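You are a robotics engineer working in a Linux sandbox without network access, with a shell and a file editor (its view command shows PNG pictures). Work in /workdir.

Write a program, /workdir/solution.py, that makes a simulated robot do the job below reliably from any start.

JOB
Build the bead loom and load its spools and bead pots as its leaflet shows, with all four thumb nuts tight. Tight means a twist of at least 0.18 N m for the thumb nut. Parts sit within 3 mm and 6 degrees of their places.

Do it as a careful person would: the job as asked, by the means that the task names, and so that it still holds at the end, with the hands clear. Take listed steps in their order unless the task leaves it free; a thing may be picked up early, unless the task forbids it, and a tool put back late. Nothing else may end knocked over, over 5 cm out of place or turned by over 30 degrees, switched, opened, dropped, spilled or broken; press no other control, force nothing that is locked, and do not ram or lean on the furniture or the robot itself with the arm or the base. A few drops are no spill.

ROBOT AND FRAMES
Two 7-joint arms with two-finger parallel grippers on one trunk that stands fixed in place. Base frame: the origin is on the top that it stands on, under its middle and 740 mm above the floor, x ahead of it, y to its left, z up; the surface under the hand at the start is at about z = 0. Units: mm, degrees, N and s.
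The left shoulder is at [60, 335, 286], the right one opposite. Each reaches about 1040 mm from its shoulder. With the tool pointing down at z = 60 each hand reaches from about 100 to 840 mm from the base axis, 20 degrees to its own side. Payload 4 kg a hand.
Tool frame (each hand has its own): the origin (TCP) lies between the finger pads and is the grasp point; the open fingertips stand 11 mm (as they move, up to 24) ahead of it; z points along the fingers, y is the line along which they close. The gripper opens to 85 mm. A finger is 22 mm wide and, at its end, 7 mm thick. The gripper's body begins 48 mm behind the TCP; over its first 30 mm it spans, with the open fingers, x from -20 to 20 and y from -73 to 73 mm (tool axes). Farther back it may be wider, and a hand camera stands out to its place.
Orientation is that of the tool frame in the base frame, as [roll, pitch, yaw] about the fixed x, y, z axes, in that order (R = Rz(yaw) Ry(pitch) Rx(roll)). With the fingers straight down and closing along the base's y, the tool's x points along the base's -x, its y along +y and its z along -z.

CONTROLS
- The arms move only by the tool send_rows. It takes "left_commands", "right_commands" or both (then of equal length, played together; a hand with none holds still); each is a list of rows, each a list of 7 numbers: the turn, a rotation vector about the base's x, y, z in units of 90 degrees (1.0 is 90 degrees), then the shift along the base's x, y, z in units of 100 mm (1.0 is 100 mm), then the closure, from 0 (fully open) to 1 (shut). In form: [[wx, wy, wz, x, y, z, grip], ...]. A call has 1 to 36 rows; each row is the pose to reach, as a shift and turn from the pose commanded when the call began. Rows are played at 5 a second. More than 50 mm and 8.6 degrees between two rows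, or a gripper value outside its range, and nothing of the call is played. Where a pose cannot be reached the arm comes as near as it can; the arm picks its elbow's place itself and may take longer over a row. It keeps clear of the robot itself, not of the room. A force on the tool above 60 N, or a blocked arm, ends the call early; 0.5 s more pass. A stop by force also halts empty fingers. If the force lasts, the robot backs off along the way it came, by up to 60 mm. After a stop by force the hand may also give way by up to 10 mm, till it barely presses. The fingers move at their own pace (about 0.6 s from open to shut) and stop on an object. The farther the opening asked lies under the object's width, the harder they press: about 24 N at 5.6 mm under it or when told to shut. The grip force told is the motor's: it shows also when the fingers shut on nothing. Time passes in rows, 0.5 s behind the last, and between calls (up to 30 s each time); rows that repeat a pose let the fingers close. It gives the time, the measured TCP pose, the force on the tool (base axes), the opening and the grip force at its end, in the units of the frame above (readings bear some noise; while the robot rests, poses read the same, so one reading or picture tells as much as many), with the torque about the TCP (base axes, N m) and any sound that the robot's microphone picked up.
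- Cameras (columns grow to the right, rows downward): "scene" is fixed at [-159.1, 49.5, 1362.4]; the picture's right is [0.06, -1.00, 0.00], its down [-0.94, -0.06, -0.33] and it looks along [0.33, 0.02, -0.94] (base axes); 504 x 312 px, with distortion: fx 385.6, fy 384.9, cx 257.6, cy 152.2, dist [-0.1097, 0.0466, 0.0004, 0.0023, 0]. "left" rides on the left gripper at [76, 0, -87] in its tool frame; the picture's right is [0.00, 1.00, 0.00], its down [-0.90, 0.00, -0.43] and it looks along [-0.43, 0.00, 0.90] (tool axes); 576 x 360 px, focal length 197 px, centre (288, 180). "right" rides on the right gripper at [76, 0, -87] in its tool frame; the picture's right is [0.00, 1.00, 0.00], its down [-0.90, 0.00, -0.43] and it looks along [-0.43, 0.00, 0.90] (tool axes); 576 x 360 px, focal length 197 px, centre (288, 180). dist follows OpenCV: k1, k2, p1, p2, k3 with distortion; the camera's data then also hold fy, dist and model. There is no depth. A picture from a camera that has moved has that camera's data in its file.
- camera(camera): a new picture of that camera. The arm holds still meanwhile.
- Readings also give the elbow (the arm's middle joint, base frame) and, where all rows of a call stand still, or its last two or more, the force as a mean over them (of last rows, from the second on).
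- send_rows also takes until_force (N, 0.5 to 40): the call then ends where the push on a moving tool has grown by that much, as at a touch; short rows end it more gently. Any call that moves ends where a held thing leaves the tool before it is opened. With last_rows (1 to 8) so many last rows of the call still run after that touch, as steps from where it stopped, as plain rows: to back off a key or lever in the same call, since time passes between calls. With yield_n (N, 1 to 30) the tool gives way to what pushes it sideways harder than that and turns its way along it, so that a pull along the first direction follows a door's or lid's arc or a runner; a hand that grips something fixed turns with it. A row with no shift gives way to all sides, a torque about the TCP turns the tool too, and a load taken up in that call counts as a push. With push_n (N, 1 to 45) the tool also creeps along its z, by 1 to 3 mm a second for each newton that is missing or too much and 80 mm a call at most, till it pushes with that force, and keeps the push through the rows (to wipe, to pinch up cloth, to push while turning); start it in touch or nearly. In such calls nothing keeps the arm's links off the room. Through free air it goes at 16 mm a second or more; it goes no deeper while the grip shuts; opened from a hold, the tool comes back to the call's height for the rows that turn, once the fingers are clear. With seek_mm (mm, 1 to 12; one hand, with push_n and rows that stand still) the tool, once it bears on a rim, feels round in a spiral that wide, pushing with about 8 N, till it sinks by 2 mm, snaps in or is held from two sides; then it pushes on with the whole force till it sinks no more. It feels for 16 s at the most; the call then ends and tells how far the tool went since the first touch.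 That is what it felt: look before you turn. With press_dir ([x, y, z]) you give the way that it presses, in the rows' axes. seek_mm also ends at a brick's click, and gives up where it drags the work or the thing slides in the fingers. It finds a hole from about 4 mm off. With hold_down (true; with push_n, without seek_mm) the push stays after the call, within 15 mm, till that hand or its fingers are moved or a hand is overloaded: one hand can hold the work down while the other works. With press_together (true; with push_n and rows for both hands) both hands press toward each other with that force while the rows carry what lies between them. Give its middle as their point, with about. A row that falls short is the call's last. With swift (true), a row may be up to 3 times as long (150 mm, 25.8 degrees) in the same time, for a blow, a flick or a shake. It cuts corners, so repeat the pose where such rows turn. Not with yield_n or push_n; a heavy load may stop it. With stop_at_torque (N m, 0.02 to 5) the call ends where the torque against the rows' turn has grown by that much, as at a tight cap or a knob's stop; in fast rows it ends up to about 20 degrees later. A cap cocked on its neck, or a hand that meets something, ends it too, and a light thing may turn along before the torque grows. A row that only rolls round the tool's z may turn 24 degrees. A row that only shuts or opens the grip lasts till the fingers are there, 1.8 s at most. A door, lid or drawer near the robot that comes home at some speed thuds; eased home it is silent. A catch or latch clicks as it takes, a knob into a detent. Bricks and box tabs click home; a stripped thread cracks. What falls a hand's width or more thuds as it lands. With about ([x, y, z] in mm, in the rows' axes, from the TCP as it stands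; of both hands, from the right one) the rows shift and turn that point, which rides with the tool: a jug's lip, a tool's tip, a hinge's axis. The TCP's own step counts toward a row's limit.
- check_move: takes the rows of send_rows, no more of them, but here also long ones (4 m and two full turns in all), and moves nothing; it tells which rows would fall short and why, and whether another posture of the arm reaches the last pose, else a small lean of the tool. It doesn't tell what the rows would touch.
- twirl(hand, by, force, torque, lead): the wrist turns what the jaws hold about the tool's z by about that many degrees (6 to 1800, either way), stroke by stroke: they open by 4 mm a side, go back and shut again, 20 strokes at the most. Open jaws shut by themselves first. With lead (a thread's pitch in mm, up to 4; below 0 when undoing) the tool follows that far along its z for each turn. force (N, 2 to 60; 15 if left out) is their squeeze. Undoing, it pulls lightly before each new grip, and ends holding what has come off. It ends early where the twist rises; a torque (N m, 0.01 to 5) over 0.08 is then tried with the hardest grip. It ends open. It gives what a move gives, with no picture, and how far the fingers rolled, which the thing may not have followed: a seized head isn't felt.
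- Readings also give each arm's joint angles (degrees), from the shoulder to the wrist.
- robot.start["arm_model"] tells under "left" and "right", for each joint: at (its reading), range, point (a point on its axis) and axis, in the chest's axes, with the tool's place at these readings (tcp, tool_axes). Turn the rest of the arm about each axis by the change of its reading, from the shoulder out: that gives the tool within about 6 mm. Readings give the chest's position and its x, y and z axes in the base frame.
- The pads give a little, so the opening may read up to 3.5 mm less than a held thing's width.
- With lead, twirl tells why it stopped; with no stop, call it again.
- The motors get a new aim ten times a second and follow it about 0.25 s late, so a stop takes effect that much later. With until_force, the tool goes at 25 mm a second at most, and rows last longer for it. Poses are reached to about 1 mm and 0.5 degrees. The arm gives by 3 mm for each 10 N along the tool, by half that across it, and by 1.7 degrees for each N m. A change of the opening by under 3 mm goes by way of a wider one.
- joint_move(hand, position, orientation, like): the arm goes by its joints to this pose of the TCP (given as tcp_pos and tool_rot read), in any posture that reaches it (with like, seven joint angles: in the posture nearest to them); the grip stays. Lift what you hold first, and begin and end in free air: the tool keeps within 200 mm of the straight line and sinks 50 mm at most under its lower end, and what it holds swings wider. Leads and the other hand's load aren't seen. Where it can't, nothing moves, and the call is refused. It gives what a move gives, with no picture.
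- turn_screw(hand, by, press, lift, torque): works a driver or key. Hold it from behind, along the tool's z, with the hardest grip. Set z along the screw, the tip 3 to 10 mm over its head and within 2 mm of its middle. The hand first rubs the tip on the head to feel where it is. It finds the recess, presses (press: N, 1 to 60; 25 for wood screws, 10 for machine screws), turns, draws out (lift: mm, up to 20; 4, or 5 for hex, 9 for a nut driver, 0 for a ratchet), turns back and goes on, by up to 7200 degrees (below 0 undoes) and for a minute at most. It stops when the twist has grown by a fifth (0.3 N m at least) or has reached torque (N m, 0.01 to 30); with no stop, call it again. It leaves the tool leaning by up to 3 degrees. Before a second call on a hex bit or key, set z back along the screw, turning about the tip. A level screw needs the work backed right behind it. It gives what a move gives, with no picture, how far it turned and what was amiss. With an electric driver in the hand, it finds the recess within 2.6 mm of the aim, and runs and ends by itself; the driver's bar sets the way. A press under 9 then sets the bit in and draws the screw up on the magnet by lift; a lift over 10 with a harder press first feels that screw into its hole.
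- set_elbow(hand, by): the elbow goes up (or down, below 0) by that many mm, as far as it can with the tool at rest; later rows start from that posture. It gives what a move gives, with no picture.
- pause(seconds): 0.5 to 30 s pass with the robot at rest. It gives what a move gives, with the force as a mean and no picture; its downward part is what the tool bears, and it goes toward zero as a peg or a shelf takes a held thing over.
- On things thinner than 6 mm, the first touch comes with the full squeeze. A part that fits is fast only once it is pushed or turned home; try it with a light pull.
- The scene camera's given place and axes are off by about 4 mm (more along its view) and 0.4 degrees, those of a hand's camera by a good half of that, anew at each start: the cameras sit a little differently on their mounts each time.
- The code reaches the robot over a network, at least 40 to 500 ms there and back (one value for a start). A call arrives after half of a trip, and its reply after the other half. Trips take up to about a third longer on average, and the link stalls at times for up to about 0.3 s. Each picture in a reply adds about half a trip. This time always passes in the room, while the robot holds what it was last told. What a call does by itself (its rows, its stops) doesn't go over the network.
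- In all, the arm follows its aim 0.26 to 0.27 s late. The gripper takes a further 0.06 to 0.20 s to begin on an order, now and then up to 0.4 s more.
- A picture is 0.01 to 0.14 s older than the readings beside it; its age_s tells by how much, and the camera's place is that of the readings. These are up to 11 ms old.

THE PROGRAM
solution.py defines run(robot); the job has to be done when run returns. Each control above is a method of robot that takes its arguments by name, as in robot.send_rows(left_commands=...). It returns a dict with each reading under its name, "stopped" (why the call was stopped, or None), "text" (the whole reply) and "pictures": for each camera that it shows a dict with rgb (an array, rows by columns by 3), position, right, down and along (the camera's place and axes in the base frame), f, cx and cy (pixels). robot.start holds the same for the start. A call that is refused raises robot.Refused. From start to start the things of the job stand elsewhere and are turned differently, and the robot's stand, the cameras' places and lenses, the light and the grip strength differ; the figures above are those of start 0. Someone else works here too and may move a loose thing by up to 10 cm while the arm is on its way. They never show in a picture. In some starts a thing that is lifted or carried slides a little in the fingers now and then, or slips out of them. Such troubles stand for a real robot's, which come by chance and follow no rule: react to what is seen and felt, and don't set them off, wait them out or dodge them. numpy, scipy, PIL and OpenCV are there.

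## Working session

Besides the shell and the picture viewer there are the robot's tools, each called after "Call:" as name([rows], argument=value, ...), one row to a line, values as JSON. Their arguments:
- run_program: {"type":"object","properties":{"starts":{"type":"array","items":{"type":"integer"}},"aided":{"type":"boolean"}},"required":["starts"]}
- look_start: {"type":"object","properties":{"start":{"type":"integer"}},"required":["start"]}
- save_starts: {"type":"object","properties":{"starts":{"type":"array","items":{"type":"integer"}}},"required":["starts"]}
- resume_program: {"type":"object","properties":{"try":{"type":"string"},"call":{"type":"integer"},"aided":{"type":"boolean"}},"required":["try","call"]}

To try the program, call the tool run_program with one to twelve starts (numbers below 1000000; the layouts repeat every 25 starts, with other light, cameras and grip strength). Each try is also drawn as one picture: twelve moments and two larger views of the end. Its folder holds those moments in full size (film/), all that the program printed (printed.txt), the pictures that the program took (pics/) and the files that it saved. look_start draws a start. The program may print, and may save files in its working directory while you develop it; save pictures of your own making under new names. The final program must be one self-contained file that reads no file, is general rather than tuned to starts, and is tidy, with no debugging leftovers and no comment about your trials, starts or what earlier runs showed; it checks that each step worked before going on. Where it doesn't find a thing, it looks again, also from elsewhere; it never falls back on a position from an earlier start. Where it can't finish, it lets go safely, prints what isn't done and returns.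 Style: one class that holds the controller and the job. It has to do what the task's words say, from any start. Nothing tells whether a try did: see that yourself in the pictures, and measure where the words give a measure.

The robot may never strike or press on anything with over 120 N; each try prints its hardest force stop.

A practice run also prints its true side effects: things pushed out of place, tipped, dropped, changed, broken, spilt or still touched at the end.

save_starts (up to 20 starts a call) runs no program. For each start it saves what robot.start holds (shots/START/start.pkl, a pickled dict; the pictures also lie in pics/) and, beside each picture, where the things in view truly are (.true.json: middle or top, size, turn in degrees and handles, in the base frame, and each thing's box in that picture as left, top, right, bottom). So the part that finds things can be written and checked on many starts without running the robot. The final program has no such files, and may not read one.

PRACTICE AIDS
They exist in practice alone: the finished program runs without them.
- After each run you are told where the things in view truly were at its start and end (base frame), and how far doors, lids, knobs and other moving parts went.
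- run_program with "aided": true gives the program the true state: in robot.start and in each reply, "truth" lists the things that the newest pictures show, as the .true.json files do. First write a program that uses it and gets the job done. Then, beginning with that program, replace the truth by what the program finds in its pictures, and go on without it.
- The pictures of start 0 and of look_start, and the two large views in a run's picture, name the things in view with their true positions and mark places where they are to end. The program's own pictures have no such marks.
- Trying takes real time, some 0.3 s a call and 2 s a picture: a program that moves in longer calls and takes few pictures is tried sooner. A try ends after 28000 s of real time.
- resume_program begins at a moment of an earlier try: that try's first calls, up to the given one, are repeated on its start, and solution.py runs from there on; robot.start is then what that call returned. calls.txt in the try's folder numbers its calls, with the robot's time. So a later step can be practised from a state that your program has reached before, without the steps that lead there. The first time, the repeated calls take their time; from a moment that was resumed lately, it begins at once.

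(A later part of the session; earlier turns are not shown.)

```bash
cd /workdir && wc -l src/*.py && cat dev/opt.json && cat dev/job_tail.py
```

```text
   154 src/a_geom.py
   125 src/b_parts.py
   147 src/c_arm.py
    98 src/d_view.py
   163 src/e_fit.py
   236 src/f_find.py
   119 src/g_grip.py
   327 src/m_class.py
   138 src/n_search.py
   178 src/p_plan.py
   356 src/r_job.py
  2041 total
{"skip_nuts":1,"go_on":1,"drop":["cheek","roller","comb","nut","pot","pin","spool"]}


def run(robot):
    import pickle, time, traceback, resource, json, os
    np.set_printoptions(precision=1, suppress=True, linewidth=200)
    log, lines, t0 = [], [], time.time(); OPT = json.load(open('/workdir/dev/opt.json')); VERBOSE = OPT.get('verbose'); drops = list(OPT.get('drop', [])); globals().update(OPT.get('set', {}))
    R = lambda v, n=1: np.round(np.asarray(v, float), n).tolist()
    PLACES = [p for step in STEPS for p in step]
    def say(*a):
        lines.append(f"{b.reply['clock']:.0f} " + ' '.join(str(x) for x in a)); open('trace.txt', 'a').write(lines[-1] + '\n')
    def desc(t): return f"{t.kind}{R(middle_of(t),0)}t{tilt_from(SHAPES[t.kind].rests[0], t.pose):.0f}"
    def state():
        return dict(clock=b.reply['clock'], corner=b.corner, leaflets=b.leaflets, clutter=b.clutter, arm_model=start['arm_model'], turned=b.turned, tight=b.tight, reply={k: v for k, v in b.reply.items() if k not in ('pictures', 'truth')},
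                    things=[dict(vars(t), place=[p is t.place for p in PLACES].index(True) if t.place else None) for t in b.things], failures=[(a.hand, t) for a, t in b.failures],
                    arms={h: {k: getattr(a, k) for k in ('mount', 'tint', 'calibrated', 'parked', 'closure', 'aim')} for h, a in b.arms.items()})
    class B(LoomBuilder):
        def snap(self, arm):
            o = self.robot.camera(camera=arm.hand); p = dict(o['pictures'][arm.hand]); view = self.make_view(arm, p)
            p['rgb'] = cv2.imencode('.png', p['rgb'])[1]
            pickle.dump(dict(hand=arm.hand, pic=p, why=traceback.extract_stack()[-2].name, clock=self.reply['clock'], mount=arm.mount, tint=arm.tint, corner=self.corner, arm_model=start['arm_model'],
                            last={k: v for k, v in self.reply.items() if k not in ('pictures', 'truth', 'text')}, truth=o.get('truth'),
                            things=[dict(kind=t.kind, pose=t.pose, seated=bool(t.place), held=t is arm.held, grip=getattr(t, 'grip', None)) for t in self.things]), open('views.pkl', 'ab'))
            log.append(0); view.n = len(log) - 1
            if arm.held and o.get('truth'):
                m = middle_of(thing(arm.held.kind, view.tool @ arm.held.grip)); d = min((np.array(t['centre']) - m for t in o['truth']), key=norm)
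                if 2.5 < norm(d) < 30: say('  TRUE SLIDE', view.n, R(d))
            return view
        def find_room(self): return True if saved else super().find_room()
        def find_kit(self):
            if saved: return True
            r = super().find_kit(); say('kit', r, self.corner, len(self.views), dict(self.lacking()), [a.hand for a in self.ready_arms()], f'cpu {time.process_time():.0f} wall {time.time()-t0:.0f}'); return r
        def plan(self, places):
            pickle.dump(state(), open('states.pkl', 'ab'))
            t = time.process_time(); p = super().plan(places); tl = lambda T: np.degrees(np.arccos(min(1, -T[2, 2])))
            say('PLAN', places[0].kind + ' NONE' if p is None else f"{desc(p.item)} {p.take.arm.hand} c{p.cost:.0f}=g{p.grip.cost}+{p.take.cost:.0f}+{p.put.cost:.0f} t{tl(p.take.tool):.0f}/{tl(p.put.tool):.0f} gap{p.take.gap:.0f} {'seat' + str(R(p.target.place.seat[:2,3],0)) if p.target.place else 'STAGE'}", f'{time.process_time()-t:.0f}s w{time.time()-t0:.0f}'); return p
        def slide(self, arm, target, step=25.0, **g):
            r = super().slide(arm, target, step, **g); who = [f.name for f in traceback.extract_stack()[-4:-1] if f.name not in ('creep', 'slide')][-1]; miss = (self.tool(arm) - target)[:3, 3]
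            if not r and not (who == 'insert' and 1 < miss[2] < 4.2 and 'changed' in (self.reply['stopped'] or '')): say('  slide', who, (self.reply['stopped'] or '').split(': ', 1)[-1][:30], 'miss', R(miss), 'F', self.reply[arm.hand + '_wrist_force'], 'gap', self.gap(arm))
            return r
        def travel(self, arm, joints, target=None):
            r = super().travel(arm, joints, target)
            if not r: say('  TRAVEL FAILED', arm.hand, R(self.joints(arm), 0), R(joints, 0), (self.reply['stopped'] or '')[:80], 'way', self.find_way(arm, joints) is not None)
            return r
        def can_slide(self, arm, target):
            r = super().can_slide(arm, target)
            if not r: say('  CANNOT SLIDE', self.robot.check_move(**self.rows_to(arm, target, 25))['text'][:200])
            return r
        def pick_up(self, item, grip, way):
            r = super().pick_up(item, grip, way)
            if not r: say('  PICK FAILED')
            elif item.kind.split()[-1] in drops:
                drops.remove(item.kind.split()[-1]); say('  TEST DROP'); self.set_gap(way.arm, min(self.gap(way.arm) + 14, 85)); self.set_gap(way.arm, 0); return self.still_holds(way.arm)
            return r
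        def still_holds(self, arm):
            if arm.held and self.gap(arm) < 2: say('  DROPPED', arm.held.kind, 'at', R(self.tool(arm)[:3, 3], 0), 'had gap', arm.held.width, 'in', traceback.extract_stack()[-2].name)
            return super().still_holds(arm)
        def sight_base(self, views, search=True):
            p = self.base.pose; r = super().sight_base(views, search)
            if (search and not r) or norm((self.base.pose - p)[:3, 3]) > 1.2: say('  base', r, R((self.base.pose - p)[:2, 3]), R(turn_between(p, self.base.pose)[2], 2))
            return r
        def search(self, cells, *a, **k):
            before = {id(t): (t, desc(t), middle_of(t)) for t in self.things}; n = len(log); r = super().search(cells, *a, **k); after = {id(t): (t, desc(t)) for t in self.things}
            say('  SEARCH', R(cells.mean(0)[:2], 0) if len(cells) else None, len(cells), f'views {n}-{len(log)-1}', 'gone', [d for i, (t, d, _) in before.items() if i not in after], 'new', [d + f' {t.score:.2f}' for i, (t, d) in after.items() if i not in before],
                'moved', [before[i][1] + '>' + d for i, (t, d) in after.items() if i in before and norm(before[i][2] - middle_of(t)) > 1.5 and not t.place and t is not self.base]); return r
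        def insert(self, arm, place, seat):
            r = super().insert(arm, place, seat)
            if not r: say('  INSERT FAILED')
            return r
        def spin_wrist(self, arm, angle):
            h = arm.hand; c, g, f = self.reply['clock'], self.gap(arm), self.reply[h + '_grasp_force']; r = super().spin_wrist(arm, angle)
            if not r or VERBOSE or (angle > 0 and (self.rolls % 6 == 0 or abs(self.reply[h + '_wrist_torque'][2]) > 0.04)): say('  spin', h, R(angle, 0), r, f"{self.reply['clock'] - c:.1f}s", (self.reply['stopped'] or '')[:90], R(self.tool(arm)[:3, 3]), R(self.joints(arm), 0), 'F', self.reply[h + '_wrist_force'], 'T', self.reply[h + '_wrist_torque'][2], 'gap', g, self.gap(arm), 'grip', f, self.reply[h + '_grasp_force'])
            self.rolls += angle > 0
            return r
        def tighten(self, nut):
            pickle.dump(state(), open('states.pkl', 'ab')); self.rolls = 0
            n = nut.place.number
            if OPT.get('skip_nuts'): self.tight.add(n); return
            super().tighten(nut); say('  tight' if n in self.tight else '  NOT TIGHT', self.turned[n])
        def inspect(self, places):
            if OPT.get('skip_nuts') and places[0].kind == 'nut': return True
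            n = len(log); r = super().inspect(places); say('  INSPECT' if r else '  INSPECT FAILED', places[0].kind, f'views {n}-{len(log)-1}'); return r
    plain_judged = judged
    def traced(item, views, *a, **k):
        r = plain_judged(item, views, *a, **k); who = traceback.extract_stack()[-2].name
        if who in ('pick_up', 'seat_part', 'inspect') or (who == 'sight_base' and r.score < 0.4 and r.seen > 150):
            d = middle_of(r) - middle_of(item)
            if r.score < 0.5 or norm(d) > 1.3 or who != 'pick_up': say('  seen', who, getattr(views[0], 'n', None), f'{r.score:.2f}={r.support:.2f}x{r.colour:.2f} n{r.seen}', R(d if who == 'inspect' else d[:2]), R(turn_between(item.pose, r.pose)[2]))
        return r
    globals()['judged'] = traced
    saved, start = None, robot.start
    if start['clock'] > 1:
        f, states = open(open('/workdir/dev/resume.txt').read().strip() + '/states.pkl', 'rb'), []
        while f.peek(): states.append(pickle.load(f))
        saved = min(states, key=lambda s: abs(s['clock'] - start['clock'])); start = {**saved['reply'], **start, 'arm_model': saved['arm_model']}
    class Spy:
        def __getattr__(s, name): return start if name == 'start' else getattr(robot, name)
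        def twirl(s, **k):
            o = robot.twirl(**k); h = k['hand']; say('  twirl', k['by'], o['fingers rolled'], o['strokes'], (o['stopped'] or '')[:40], 'to', o[h + '_tcp_pos'], R(o[h + '_joint angles'], 0), 'from q7', R(b.reply[h + '_joint angles'][6], 0)); return o
        def joint_move(s, **k):
            try: return robot.joint_move(**k)
            except robot.Refused as e: say('  REFUSED', str(e)[:300], R(k['position'], 0), R(k['like'], 0)); raise
        def send_rows(s, **k):
            o = robot.send_rows(**k)
            if 'seek_mm' in k: say('  SEEK', (o['stopped'] or '')[:100], [l[-30:] for l in o['text'].split('\n') if 'first touch' in l])
            return o
    b = B(Spy())
    if saved:
        b.corner, b.leaflets, b.clutter = saved['corner'], saved['leaflets'], saved['clutter']
        b.things = [SimpleNamespace(**dict(t, place=None if t['place'] is None else PLACES[t['place']])) for t in saved['things']]; b.base = b.things[0]
        for h, a in b.arms.items(): vars(a).update(saved['arms'][h])
        b.turned, b.tight = (saved['turned'], saved['tight']) if 'tight' in saved else (Counter({t.place.number: t.turned for t in b.things if t.kind == 'nut' and t.place}), {t.place.number for t in b.things if t.kind == 'nut' and t.place and t.tight})
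        say('resumed', saved['clock'])
    try:
        if 'steps' in OPT: globals()['STEPS_DONE'] = STEPS[:OPT['steps']]; b.do_step = lambda step, f=b.do_step: any(step is s for s in STEPS_DONE) and f(step)
        if OPT.get('go_on'): b.do_step = lambda step, f=b.do_step: f(step) or say('STEP FAILED', step[0].kind) or not any(a.held for a in b.arms.values())
        left = b.build()
        b.finish()
        print('LEFT', left); say('LEFT', left)
    except Exception:
        print(traceback.format_exc()[-900:]); say(traceback.format_exc())
    pickle.dump(state(), open('states.pkl', 'ab'))
    print(f'cpu {time.process_time():.0f} wall {time.time()-t0:.0f} rss {resource.getrusage(0).ru_maxrss//1024}', dict(Counter(w for l in lines for w in ('TRAVEL FAILED', 'PICK FAILED', 'INSERT FAILED', 'SEARCH', 'STAGE', 'SEEK', 'TRUE SLIDE', 'DROPPED', 'CANNOT') if w in l)))
```

```bash
cd /workdir && cat src/p_plan.py
```

```text
    # ------------------------------------------------------------ planning

    def site(self, item, poses, own=False):
        """The surroundings of a part that is to lie in one of these like poses; with own, it lies there now."""
        middle = middle_of(thing(item.kind, poses[0]))
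        others = [t for t in self.things if t is not item] + self.leaflets
        discs = np.vstack([self.stand + (0, 0, 0, 3), self.clutter])
        discs[np.flatnonzero(np.abs(self.stand[:, 1]) > 100), 3] = COLUMN + SHUNNED - MARGINS[0]
        return SimpleNamespace(kind=item.kind, poses=poses, obstacles=self.obstacles(item), known={},
                               ground=relief(middle, others, discs, self.corner + WALLS),
                               own=relief(middle, [item]) if own else None)

    def ways_down(self, site, grip, arms, stances=SQUARELY, sweep=0):
        """For each arm that can, the handiest way to come straight down on the part, or with it.
        With sweep, the hand must have room to roll on clockwise by that angle."""
        square = site.poses[np.isfinite(awkwardness(site.poses @ grip.tool))]
        found = []
        for extra in {stance[0] for stance in stances}:
            skews = np.array([stance[1:] for stance in stances if stance[0] == extra], float)
            shifts = np.array([pose(grip.held, (lean, 0, turn)) @ pose(aside * Y - grip.held) for aside, lean, turn in skews])
            tools = (square[:, None] @ grip.tool @ shifts).reshape(-1, 4, 4)
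            gap = min(grip.width + extra, 85)
            cost = awkwardness(tools) + np.resize(np.abs(skews) @ (1 / 4, 1 / 10, 1 / 10), len(tools))
            checks = [(site.ground, hand_points(grip.width, gap), roll) for roll in (span(-30, sweep + 30, 30) if sweep else [0])]
            kept = np.where(np.isfinite(cost), len(MARGINS), 0)
            for ground, points, roll in checks + [(site.own, hand_points(gap, gap), 0)] * (site.own is not None):
                kept[kept > 0] = np.minimum(kept[kept > 0], margins_kept(ground, tools[kept > 0] @ spin(roll), points))
            cost += MARGIN_COSTS[kept] + max(17 - extra, 0) / 10
            found += [(cost[i], tools[i], gap) for i in np.flatnonzero(kept)]
        best = {}
        for cost, tool, gap in sorted(found, key=lambda option: option[0]):
            best.setdefault(tuple(np.round(tool[:3, :2].ravel() * 6)), (cost, tool, gap))
        if not best:
            return {}
        cost, tools, gap = (np.repeat(column, 3, 0) for column in zip(*islice(best.values(), 30)))
        floor = lowest(tools, hand_points(grip.width, grip.width)[::3])
        tops = raised(tools, TRAVEL - np.minimum(floor, lowest(site.poses[0], SHAPES[site.kind].cloud)))
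        clear = self.hand_room(tops, hand_boxes(grip.width, gap.max()), self.stand[:0]) > -4
        swivel, ways = np.resize([0, -30, 30], len(tools)), {}
        for arm in arms:
            high, reached = solve_joints(arm, tops, swivel)
            good = np.flatnonzero(reached & clear)
            if not len(good):
                continue
            high = high[good]
            low, reached = follow(arm, high, np.linspace(tops[good], tools[good], 6)[1:])
            postures = [high, low]
            if sweep:
                reached &= np.abs(low[:, 6] + sweep * arm.clockwise) < arm.range[6, 1] - 8
                postures.append(follow(arm, low, [tools[good] @ spin(angle) for angle in span(15, STROKE + 30, 15)])[0])
            room = reached * np.min([self.arm_room(arm, joints, site.obstacles, self.parked_joints(self.other(arm)))
                                     for joints in postures], 0)
            total = (cost[good] + np.abs(swivel[good]) / 25 + np.maximum(15 - room, 0) ** 2 / 40 + 0.4 * arm.parked
                     + np.abs(high - self.joints(arm)).max(1) / 300 + self.misgivings(arm, tools[good])
                     + np.maximum(45 - high[:, 3], 0) / 10 + sweep / 100 * (low[:, 3] < 60))
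            k = np.argmin(np.where(room > 0, total, np.inf))
            if room[k] > 0:
                i = good[k]
                ways[arm.hand] = SimpleNamespace(arm=arm, cost=total[k], tool=tools[i], top=tops[i], joints=high[k],
                                                 gap=gap[i], floor=floor[i])
        return ways

    def misgivings(self, arm, tools):
        """A cost for tool poses like those with which something went wrong before."""
        return 6 * sum((norm(tools[:, :3, 3] - tool[:3, 3]) < 25) & (norm(turn_between(tool, tools)) < 40)
                       for failed, tool in self.failures if failed is arm) ** 2

    def seat_target(self, place):
        poses = variants(place.kind, self.base.pose @ raised(place.seat, THREAD * (place.kind == 'nut')))
        return SimpleNamespace(kind=place.kind, place=place, poses=poses[np.abs(poses[:, 2, 1]) < 0.01], cost=0)

    def table_targets(self, item):
        """Free places on the table to set a part down, in each way that it can lie, to take it anew."""
        model, targets = SHAPES[item.kind], []
        cells = self.table_cells(20)
        cells = cells[(np.abs(cells[:, :2] - self.corner + (220, 330)) < (180, 270)).all(1)]
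        if item.moves:
            cells = cells[norm(cells - middle_of(item)) > 80]
        obstacles = self.obstacles(item)
        room = KDTree(obstacles[obstacles[:, 2] < 100, :2]).query(cells[:, :2])[0]
        leeway = np.minimum(norm(cells[:, None, :2] - self.stand[:, :2]).min(1), self.wall_room(cells) + 20)
        room = np.minimum(room, leeway - 110) - model.radius
        appeal = 100 + np.minimum(leeway, 260) / 4 - norm(cells[:, :2] - self.corner + (200, 400)) / 20
        for _ in range(3):
            spot = cells[np.argmax((room > 8) * (appeal + np.minimum(room, 65)))] * (1, 1, 0)
            if room.max() <= 8:
                break
            room[norm(cells - spot) < 100] = 0
            for where, cost in layings(item.kind):
                alike = model.flips + [flip @ spin(180) for flip in model.flips if model.round and abs(where[2, 2]) < 0.99]
                poses = np.array([pose(spot, (0, 0, yaw)) @ where @ flip for yaw in range(0, 360, 15) for flip in alike])
                targets.append(SimpleNamespace(kind=item.kind, place=None, poses=poses, cost=STAGING * (1 + item.moves) + cost))
        return targets

    def cheapest(self, pairs, best=None):
        """The cheapest plan to take an item to a target, of these pairs; or the given one if none is better."""
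        options, sites = [], {}
        for item, target in pairs:
            grips, lying = grips_of(item.kind), variants(item.kind, item.pose)
            tools = np.array([grip.tool for grip in grips])
            least = target.cost + sum(awkwardness(poses[:, None] @ tools).min(0) for poses in (lying, target.poses))
            options += [(grip.cost + bound, item, lying, target, grip) for grip, bound in zip(grips, least)
                        if bound < np.inf and (grip.exact or not target.place)]

        def ways(owner, item, poses, grip, stances):
            if id(owner) not in sites:
                sites[id(owner)] = self.site(item, poses, own=owner is item)
            site, key = sites[id(owner)], (id(grip), id(stances))
            if key not in site.known:
                site.known[key] = self.ways_down(site, grip, self.ready_arms(), stances)
            return site.known[key]

        for bound, item, lying, target, grip in sorted(options, key=lambda option: option[0]):
            if best and bound > 0.85 * best.cost - 0.7:
                break
            for hand, take in ways(item, item, lying, grip, SQUARELY if target.place else ASKEW).items():
                if best is None or grip.cost + target.cost + take.cost < best.cost:
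                    put = ways(target, item, target.poses, grip, SQUARELY).get(hand)
                    cost = grip.cost + target.cost + take.cost + put.cost if put else np.inf
                    if cost < (best.cost if best else np.inf):
                        best = SimpleNamespace(cost=cost, item=item, grip=grip, take=take, put=put, target=target)
        return best

    def in_the_way(self, target):
        """The loose parts that lie where the target's part has to come down."""
        cloud = carry(target.poses[0], SHAPES[target.kind].cloud)
        footprint, found = KDTree(cloud[:, :2]), []
        for item in self.loose():
            points = cloud_of(item)
            if footprint.query(points[points[:, 2] > cloud[:, 2].min(), :2])[0].min(initial=np.inf) < 3:
                found.append(item)
        return found

    def plan(self, places):
        """How to go on filling the places: straight away, by way of the table, or by first moving a part aside."""
        targets = [self.seat_target(place) for place in places]
        blockers = [self.in_the_way(target) for target in targets]
        items = [item for item in self.loose() if any(item.kind == target.kind for target in targets)]
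        best = self.cheapest([(item, target) for item in items for target, parts in zip(targets, blockers)
                              if item.kind == target.kind and all(part is item for part in parts)])
        if best is None or best.cost > 11:
            best = self.cheapest([(item, target) for item in items for target in self.table_targets(item)], best)
        if best is None and items:
            wanted = np.array([middle_of(item) for item in items] + [target.poses[0][:3, 3] for target in targets])
            near = [t for t in self.loose() if t.moves == 0 and norm(wanted - middle_of(t)).min() < 60 + SHAPES[t.kind].radius]
            best = self.cheapest([(item, target) for item in near for target in self.table_targets(item)])
        return best

    def way_out(self, item):
        """The shortest level shift that takes a part on the table out from under whatever overhangs it."""
        cloud, ground = cloud_of(item), self.site(item, [item.pose]).ground
        shifts = np.array(sorted(grid(range(-80, 81, 4), range(-80, 81, 4), [0]), key=norm))
        if cloud[:, 2].min() > 3 or side_rooms(ground, item, shifts[:1], cloud[:, 2].max() + 3)[0] > 0:
            return shifts[0]
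        return shifts[np.argmax(side_rooms(ground, item, shifts) > 2)]

    def plan_push(self, item):
        """A way down behind a part on the table, with the shift that pushes it to more open ground; None if there is none."""
        site, ways = self.site(item, [item.pose], own=True), []
        frames, lengths = [pose(middle_of(item) * (1, 1, 0), (0, 0, heading)) for heading in range(0, 360, 15)], np.arange(0, 131, 10)
        shut = SimpleNamespace(tool=np.eye(4), held=np.zeros(3), width=0)
        for frame in frames:
            ahead, local = frame[:3, 0], carry(inverse(frame), cloud_of(item))
            rooms = side_rooms(site.ground, item, np.outer(lengths, ahead))
            gains = np.minimum(rooms, 45) - rooms[0] - lengths / 8
            gains *= np.minimum.accumulate(rooms) > min(rooms[0], 2) - 2
            if gains.max() < 5 or rooms[0] < -9 or local[:, 2].min() > 3:
                continue
            behind, length = local[np.abs(local[:, 1]) < 18, 0].min() - 19, lengths[gains.argmax()] + 10
            site.poses = np.vstack([frame @ pose((behind, aside, 0)) @ pushers() for aside in (0, -5, 5, -10, 10)])
            for along in span(0, length, 12):
                site.poses = site.poses[margins_kept(site.ground, pose(along * ahead) @ site.poses, hand_points(0, 0)) > 0]
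            if len(site.poses):
                for way in self.ways_down(site, shut, self.ready_arms(), [(0, 0, 0, 0)]).values():
                    way.shift, way.cost = length * ahead, way.cost - gains.max() / 3
                    ways.append(way)
        return min(ways, key=lambda way: way.cost, default=None)
```

```bash
cd /workdir && cat src/r_job.py
```

```text
    # ------------------------------------------------------------ handling parts

    def come_over(self, way):
        """Takes the hand over the way's tool pose. Returns whether it can go down from there."""
        arm = way.arm
        if arm.held is None and way.gap < self.gap(arm) - 1:
            self.set_gap(arm, way.gap)
        if self.go(arm, way.joints, way.top) and self.can_slide(arm, way.tool):
            return True
        self.failures.append((arm, way.tool))
        return False

    def back_out(self, way, item):
        """Leaves a part that couldn't be taken, and looks at its surroundings anew."""
        self.failures.append((way.arm, way.tool))
        self.rise(way.arm)
        self.search(self.cells_round(middle_of(item), 110))

    def pick_up(self, item, grip, way):
        """Takes hold of a loose part and lifts it. Returns whether the hand has it."""
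        arm = way.arm
        if not self.come_over(way):
            return False
        self.set_gap(arm, way.gap)
        if not self.creep(arm, raised(way.tool, max(70 - way.floor, 45))):
            self.back_out(way, item)
            return False
        seen = judged(item, [self.snap(arm)], self.things)
        held_point = carry(inverse(item.pose) @ way.tool, [grip.held])
        strayed = norm(carry(seen.pose, held_point) - carry(item.pose, held_point))[0]
        if (seen.score < GLIMPSED or strayed > 2) and item.misses < 1:
            item.misses += 1
            self.rise(arm)
            self.search(self.cells_round(middle_of(item), 130 if seen.score < GLIMPSED else 50))
            return False
        item.misses = 0
        if not self.creep(arm, raised(way.tool, 4)):
            self.back_out(way, item)
            return False
        self.settle(arm, raised(way.tool, 4), 0.9)
        self.creep(arm, way.tool)
        self.set_gap(arm, 0)
        if not -4 < self.gap(arm) - grip.width < 2:
            self.set_gap(arm, way.gap)
            self.back_out(way, item)
            return False
        miss = carry(inverse(self.tool(arm)) @ way.tool, [grip.held])[0] - grip.held
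        item.grip, item.width = pose(miss * (1, 0, 1)) @ inverse(grip.tool), self.gap(arm)
        arm.held, item.last_held = item, arm.aim[:3, 3]
        shift = self.way_out(item)
        if shift.any():
            self.creep(arm, pose(shift + 2 * Z) @ arm.aim, force=6)
        if not self.creep(arm, raised(arm.aim, 110 if shift.any() else 20), force=15) and self.gap(arm) > 2:
            arm.held = None
            self.set_gap(arm, way.gap)
            self.back_out(way, item)
            return False
        self.rise(arm)
        return self.still_holds(arm)

    def still_holds(self, arm):
        """Whether the hand still has its part. One that has slipped out is looked for along the hand's way."""
        item, point = arm.held, self.tool(arm)[:3, 3]
        if item and self.gap(arm) > 2:
            item.last_held = point
        elif item:
            arm.held = None
            self.forget(item)
            self.rise(arm)
            self.find_again(item.kind, np.linspace(item.last_held, point, 8))
        return arm.held is not None

    def insert(self, arm, place, seat):
        """Lowers the held part into its seat on the base, by sight and by touch. Returns whether it went in.
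        A part that has slid in the fingers stops higher, so it counts as in only once it is well past the mouth."""
        item = arm.held

        def tool_at(height):
            return raised(self.base.pose @ seat @ inverse(item.grip), height)

        def height():
            return self.tool(arm)[2, 3] - tool_at(0)[2, 3]

        for _ in range(2):
            self.creep(arm, tool_at(place.depth + 22))
            if not self.still_holds(arm):
                return False
            item.pose = self.tool(arm) @ item.grip
            self.sight_base([self.snap(arm)], search=False)
            if self.creep(arm, tool_at(place.depth + 18)):
                self.settle(arm, tool_at(place.depth + 18))
                if self.creep(arm, tool_at(place.depth + 2.5), force=4):
                    self.settle(arm, tool_at(place.depth + 2.5))
                    self.creep(arm, tool_at(-3), force=6)
            if height() > place.depth - 3 and self.gap(arm) > 2:
                self.reply = self.robot.send_rows(**self.rows_to(arm, arm.aim, 5), push_n=8, seek_mm=5, press_dir=[0, 0, -1])
                arm.aim = self.tool(arm)
            if 2.5 < height() < place.depth - 3 and self.gap(arm) > 2:
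                self.creep(arm, raised(arm.aim, -2 - height()), force=10)
            if height() < place.depth - 3 and self.gap(arm) > 2 and norm((self.tool(arm) - tool_at(0))[:2, 3]) < 6.5:
                return True
            self.slide(arm, raised(arm.aim, place.depth + 22 - height()), step=10)
        return False

    def let_go(self, way):
        """Opens the hand and draws it up, first out from under the part if it is there. Returns a view of what it has left."""
        arm = way.arm
        arm.held.pose, arm.held = self.tool(arm) @ arm.held.grip, None
        self.set_gap(arm, way.gap)
        if abs(arm.aim[2, 1]) > 0.3:
            self.creep(arm, arm.aim @ pose(-25 * Z))
        self.creep(arm, raised(arm.aim, 45), force=10)
        view = self.snap(arm)
        self.rise(arm)
        return view

    def seat_part(self, arm, grip, place):
        """Puts the held part in its place. The hand still holds it if that couldn't be done."""
        item = arm.held
        for _ in range(4):
            way = self.ways_down(self.site(item, self.seat_target(place).poses), grip, [arm]).get(arm.hand)
            if way is None:
                return
            seat, before = inverse(self.base.pose) @ way.tool @ inverse(grip.tool), self.base.pose
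            arrived = self.come_over(way)
            if not self.still_holds(arm) or abs(self.gap(arm) - item.width) > 3:
                return
            if arrived:
                item.pose = self.tool(arm) @ item.grip
                if self.sight_base([self.snap(arm)]) and norm(carry(self.base.pose - before, seat[None, :3, 3]))[0] < 8:
                    break
        else:
            return
        if not self.still_holds(arm) or not self.insert(arm, place, self.on_pin(place, seat)):
            self.failures.append((arm, way.tool))
            self.rise(arm)
            return
        view = self.let_go(way)
        self.sight_base([view], search=False)
        item.pose = self.base.pose @ seat
        seen = judged(item, [view], self.things)
        if seen.score > GLIMPSED and self.sits_in(seen, place):
            item.pose, item.place = seen.pose, place
        else:
            self.search(self.cells_round(middle_of(item), 70))

    def on_pin(self, place, seat):
        """A spool's seat, moved to where its pin was seen to stand."""
        for pin in self.things:
            if pin.kind == 'pin' and pin.place and norm((pin.place.seat - place.seat)[:2, 3]) < 1:
                return pose(0.7 * (inverse(self.base.pose) @ pin.pose - place.seat)[:3, 3] * (1, 1, 0)) @ seat
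        return seat

    def sits_in(self, item, place):
        """Whether a part is in this place; a nut may still have to be run down."""
        poses = variants(place.kind, self.base.pose @ place.seat)
        miss = (carry(item.pose, [SHAPES[item.kind].middle]) - carry(poses[0], [SHAPES[item.kind].middle]))[0]
        if item.kind == 'nut' and place.number not in self.tight:
            miss[2] -= np.clip(miss[2], 0, THREAD)
        if SHAPES[item.kind].round:
            turn = np.degrees(np.arccos(np.clip(poses[:, :3, 2] @ item.pose[:3, 2], -1, 1)))
        else:
            turn = norm(turn_between(poses, item.pose))
        return item.kind == place.kind and norm(miss) < 2.5 and turn.min() < 5.5

    def set_down(self, arm, grip, target=None):
        """Sets the held part down on the table: at the target, or else at any free place."""
        item = arm.held
        item.moves += 1
        for target in [target] * bool(target) + sorted(self.table_targets(item), key=lambda t: t.cost):
            way = self.ways_down(self.site(item, target.poses), grip, [arm]).get(arm.hand)
            arrived = way and self.come_over(way)
            if not self.still_holds(arm):
                return
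            if arrived:
                self.creep(arm, raised(way.tool, 4), force=3)
                if not self.reply['stopped']:
                    self.creep(arm, raised(way.tool, -1), force=3)
                if self.still_holds(arm):
                    self.let_go(way)
                    self.search(self.cells_round(middle_of(item), 50))
                return

    def carry_out(self, plan):
        arm = plan.take.arm
        if self.pick_up(plan.item, plan.grip, plan.take):
            if plan.target.place:
                self.seat_part(arm, plan.grip, plan.target.place)
            if self.still_holds(arm):
                self.set_down(arm, plan.grip, None if plan.target.place else plan.target)

    def push_out(self, item):
        """Pushes a part that can't be gripped out of its tight spot, and looks at it anew. Returns whether there was a way to."""
        way = self.plan_push(item)
        if way and self.come_over(way):
            arm = way.arm
            self.failures.append((arm, way.tool))
            if self.creep(arm, way.tool, force=3):
                self.creep(arm, pose(way.shift) @ way.tool, force=3)
                self.creep(arm, pose(-4 * way.shift / norm(way.shift)) @ arm.aim)
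            self.creep(arm, raised(arm.aim, 110), force=10)
            self.rise(arm)
        self.search(self.cells_round(np.linspace(middle_of(item), middle_of(item) + (way.shift if way else 0), 4), 90))
        return way is not None

    # ------------------------------------------------------------ the thumb nuts

    def come_round(self, nut):
        """Sets the open fingers round a nut on its stud, the wrist wound back. Returns the way, with how far the wrist can roll."""
        grip = SimpleNamespace(tool=pose((0, 0, 33.6 - THREAD)) @ DOWN, held=np.zeros(3), width=25.7)
        for _ in range(5):
            site, before = self.site(nut, self.seat_target(nut.place).poses), self.base.pose
            for sweep in (285, 200, STROKE + 30):
                ways = self.ways_down(site, grip, self.ready_arms(), [(13, 0, 0, 0)], sweep)
                if ways:
                    break
            else:
                break
            way = min(ways.values(), key=lambda w: w.cost)
            arm, way.sweep = way.arm, sweep
            if not self.come_over(way):
                continue
            self.set_gap(arm, way.gap)
            if self.sight_base([self.snap(arm)]) and norm(carry(self.base.pose - before, nut.place.seat[None, :3, 3]))[0] < 8:
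                way.tool = self.base.pose @ inverse(before) @ way.tool
                if self.creep(arm, way.tool):
                    self.settle(arm, way.tool)
                    return way
                self.failures.append((arm, way.tool))
                self.rise(arm)
        return None

    def spin_wrist(self, arm, angle):
        """Rolls the hand clockwise by its last joint alone, so that the arm and the fingers' middle stay still."""
        return self.swing(arm, self.joints(arm) + angle * arm.clockwise * np.eye(7)[6], arm.aim @ spin(angle))

    def run_down(self, way, stud):
        """Spins a nut most of the way down its stud, held so lightly that the fingers slip if it binds.
        Returns whether all went well."""
        arm = way.arm
        while self.turned[stud] < RUN_DOWN:
            self.set_gap(arm, LIGHT_GRIP)
            angle = min(way.sweep, RUN_DOWN - self.turned[stud])
            self.turned[stud] += angle
            if self.gap(arm) < LIGHT_GRIP + 0.7 or not self.spin_wrist(arm, angle):
                return False
            if abs(self.reply[arm.hand + '_wrist_torque'][2]) > TWIST / 2:
                self.turned[stud] = RUN_DOWN
            self.set_gap(arm, way.gap)
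            if not self.spin_wrist(arm, -angle):
                return False
        return True

    def draw_tight(self, way, stud):
        """Turns a nut on in short strokes until the twist stays at what counts as tight. Returns whether it does."""
        arm, stops = way.arm, 0
        for _ in range(12):
            self.reply = self.robot.twirl(hand=arm.hand, by=STROKE, force=15, torque=TWIST)
            arm.aim, rolled, stopped = self.tool(arm), self.reply['fingers rolled'], self.reply['stopped'] or ''
            self.turned[stud] += rolled
            stops = stops + 1 if 'twist' in stopped else 0
            if stops > 1 and rolled < 30:
                return True
            arm.closure = float(1 - way.gap / 85)
            if (stopped and not stops) or not self.slide(arm, way.tool):
                break
            self.settle(arm, way.tool, 1.2)
        return False

    def tighten(self, nut):
        way, stud = self.come_round(nut), nut.place.number
        if way:
            if self.run_down(way, stud) and self.draw_tight(way, stud):
                self.tight.add(stud)
            self.set_gap(way.arm, way.gap)
            self.creep(way.arm, raised(way.arm.aim, 20), force=10)
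            self.rise(way.arm)
            nut.pose = self.base.pose @ raised(nut.place.seat, max(THREAD - self.turned[stud] / 340, 0))
        if stud not in self.tight:
            self.inspect([nut.place])

    # ------------------------------------------------------------ the job

    def open_places(self, step):
        """The step's places that are still empty. A part that is found sitting in one counts as put there."""
        for place in step:
            for item in self.loose():
                if self.empty([place]) and self.sits_in(item, place):
                    item.place = place
        return self.empty(step)

    def slack_nuts(self):
        return [t for t in self.things if t.kind == 'nut' and t.place and t.place.number not in self.tight]

    def inspect(self, places):
        """Looks at the parts in these places from several sides, and more closely at any that seems out of place.
        Returns whether all are in place."""
        items = [t for t in self.things if any(t.place is place for place in places)]
        tops = np.array([cloud_of(t)[np.argmax(cloud_of(t)[:, 2])] for t in items])
        views = self.look_over(tops, 3, self.ready_arms(), most=5)
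        self.sight_base(views, search=False)
        for item in items:
            seen = judged(item, views, self.things, LEVEL)
            if seen.seen > 30 and not (seen.score > GLIMPSED and self.sits_in(seen, item.place)):
                if item.kind == 'nut':
                    self.tight.discard(item.place.number)
                item.place = None
                self.search(self.cells_round(middle_of(item), 70))
        return not self.open_places(places) and not self.slack_nuts()

    def free_up(self, places):
        """For when no part can be taken to the places: looks for lost ones, or else pushes one free. Returns whether it did."""
        kinds = {place.kind for place in places}
        return (any(self.find_again(kind, middle_of(self.base)) for kind in kinds)
                or any(self.push_out(item) for item in self.loose() if item.kind in kinds))

    def do_step(self, step):
        """Fills the places of one of the leaflet's steps. Returns whether all are filled, and the nuts on them tight."""
        setbacks = 0
        for _ in range(12 + 5 * len(step)):
            places = self.open_places(step)
            if any(arm.held for arm in self.arms.values()) or setbacks == 2:
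                break
            if self.slack_nuts():
                self.tighten(self.slack_nuts()[0])
            elif not places:
                if self.inspect(step):
                    return True
            elif plan := self.plan(places):
                self.carry_out(plan)
            elif not self.free_up(places):
                setbacks += 1
        return False

    def build(self):
        """Does the job as far as it can be done, and returns what is left.
        The rollers and the pots, which nothing holds in, are checked once more at the end."""
        if not self.find_room() or not self.find_kit():
            return ["the loom's base wasn't found"]
        self.views = []
        checked = all(self.do_step(step) for step in STEPS + [STEPS[1], STEPS[4]])
        left = ([f'a {place.kind} is not in its place' for step in STEPS for place in self.open_places(step)]
                + ['a thumb nut is not tight' for _ in self.slack_nuts()])
        return left if left or checked else ['the parts could not all be checked']

    def finish(self):
        """Lets go of anything still held, close above whatever is under it, and stands the arms up."""
        for arm in self.arms.values():
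            if arm.held:
                self.creep(arm, raised(arm.aim, 1 - lowest(self.tool(arm), corners(self.carried_boxes(arm)))), force=3)
                self.set_gap(arm, arm.held.width + 12)
                arm.held = None
            if self.corner is not None:
                self.rise(arm)
                self.park(arm)
```

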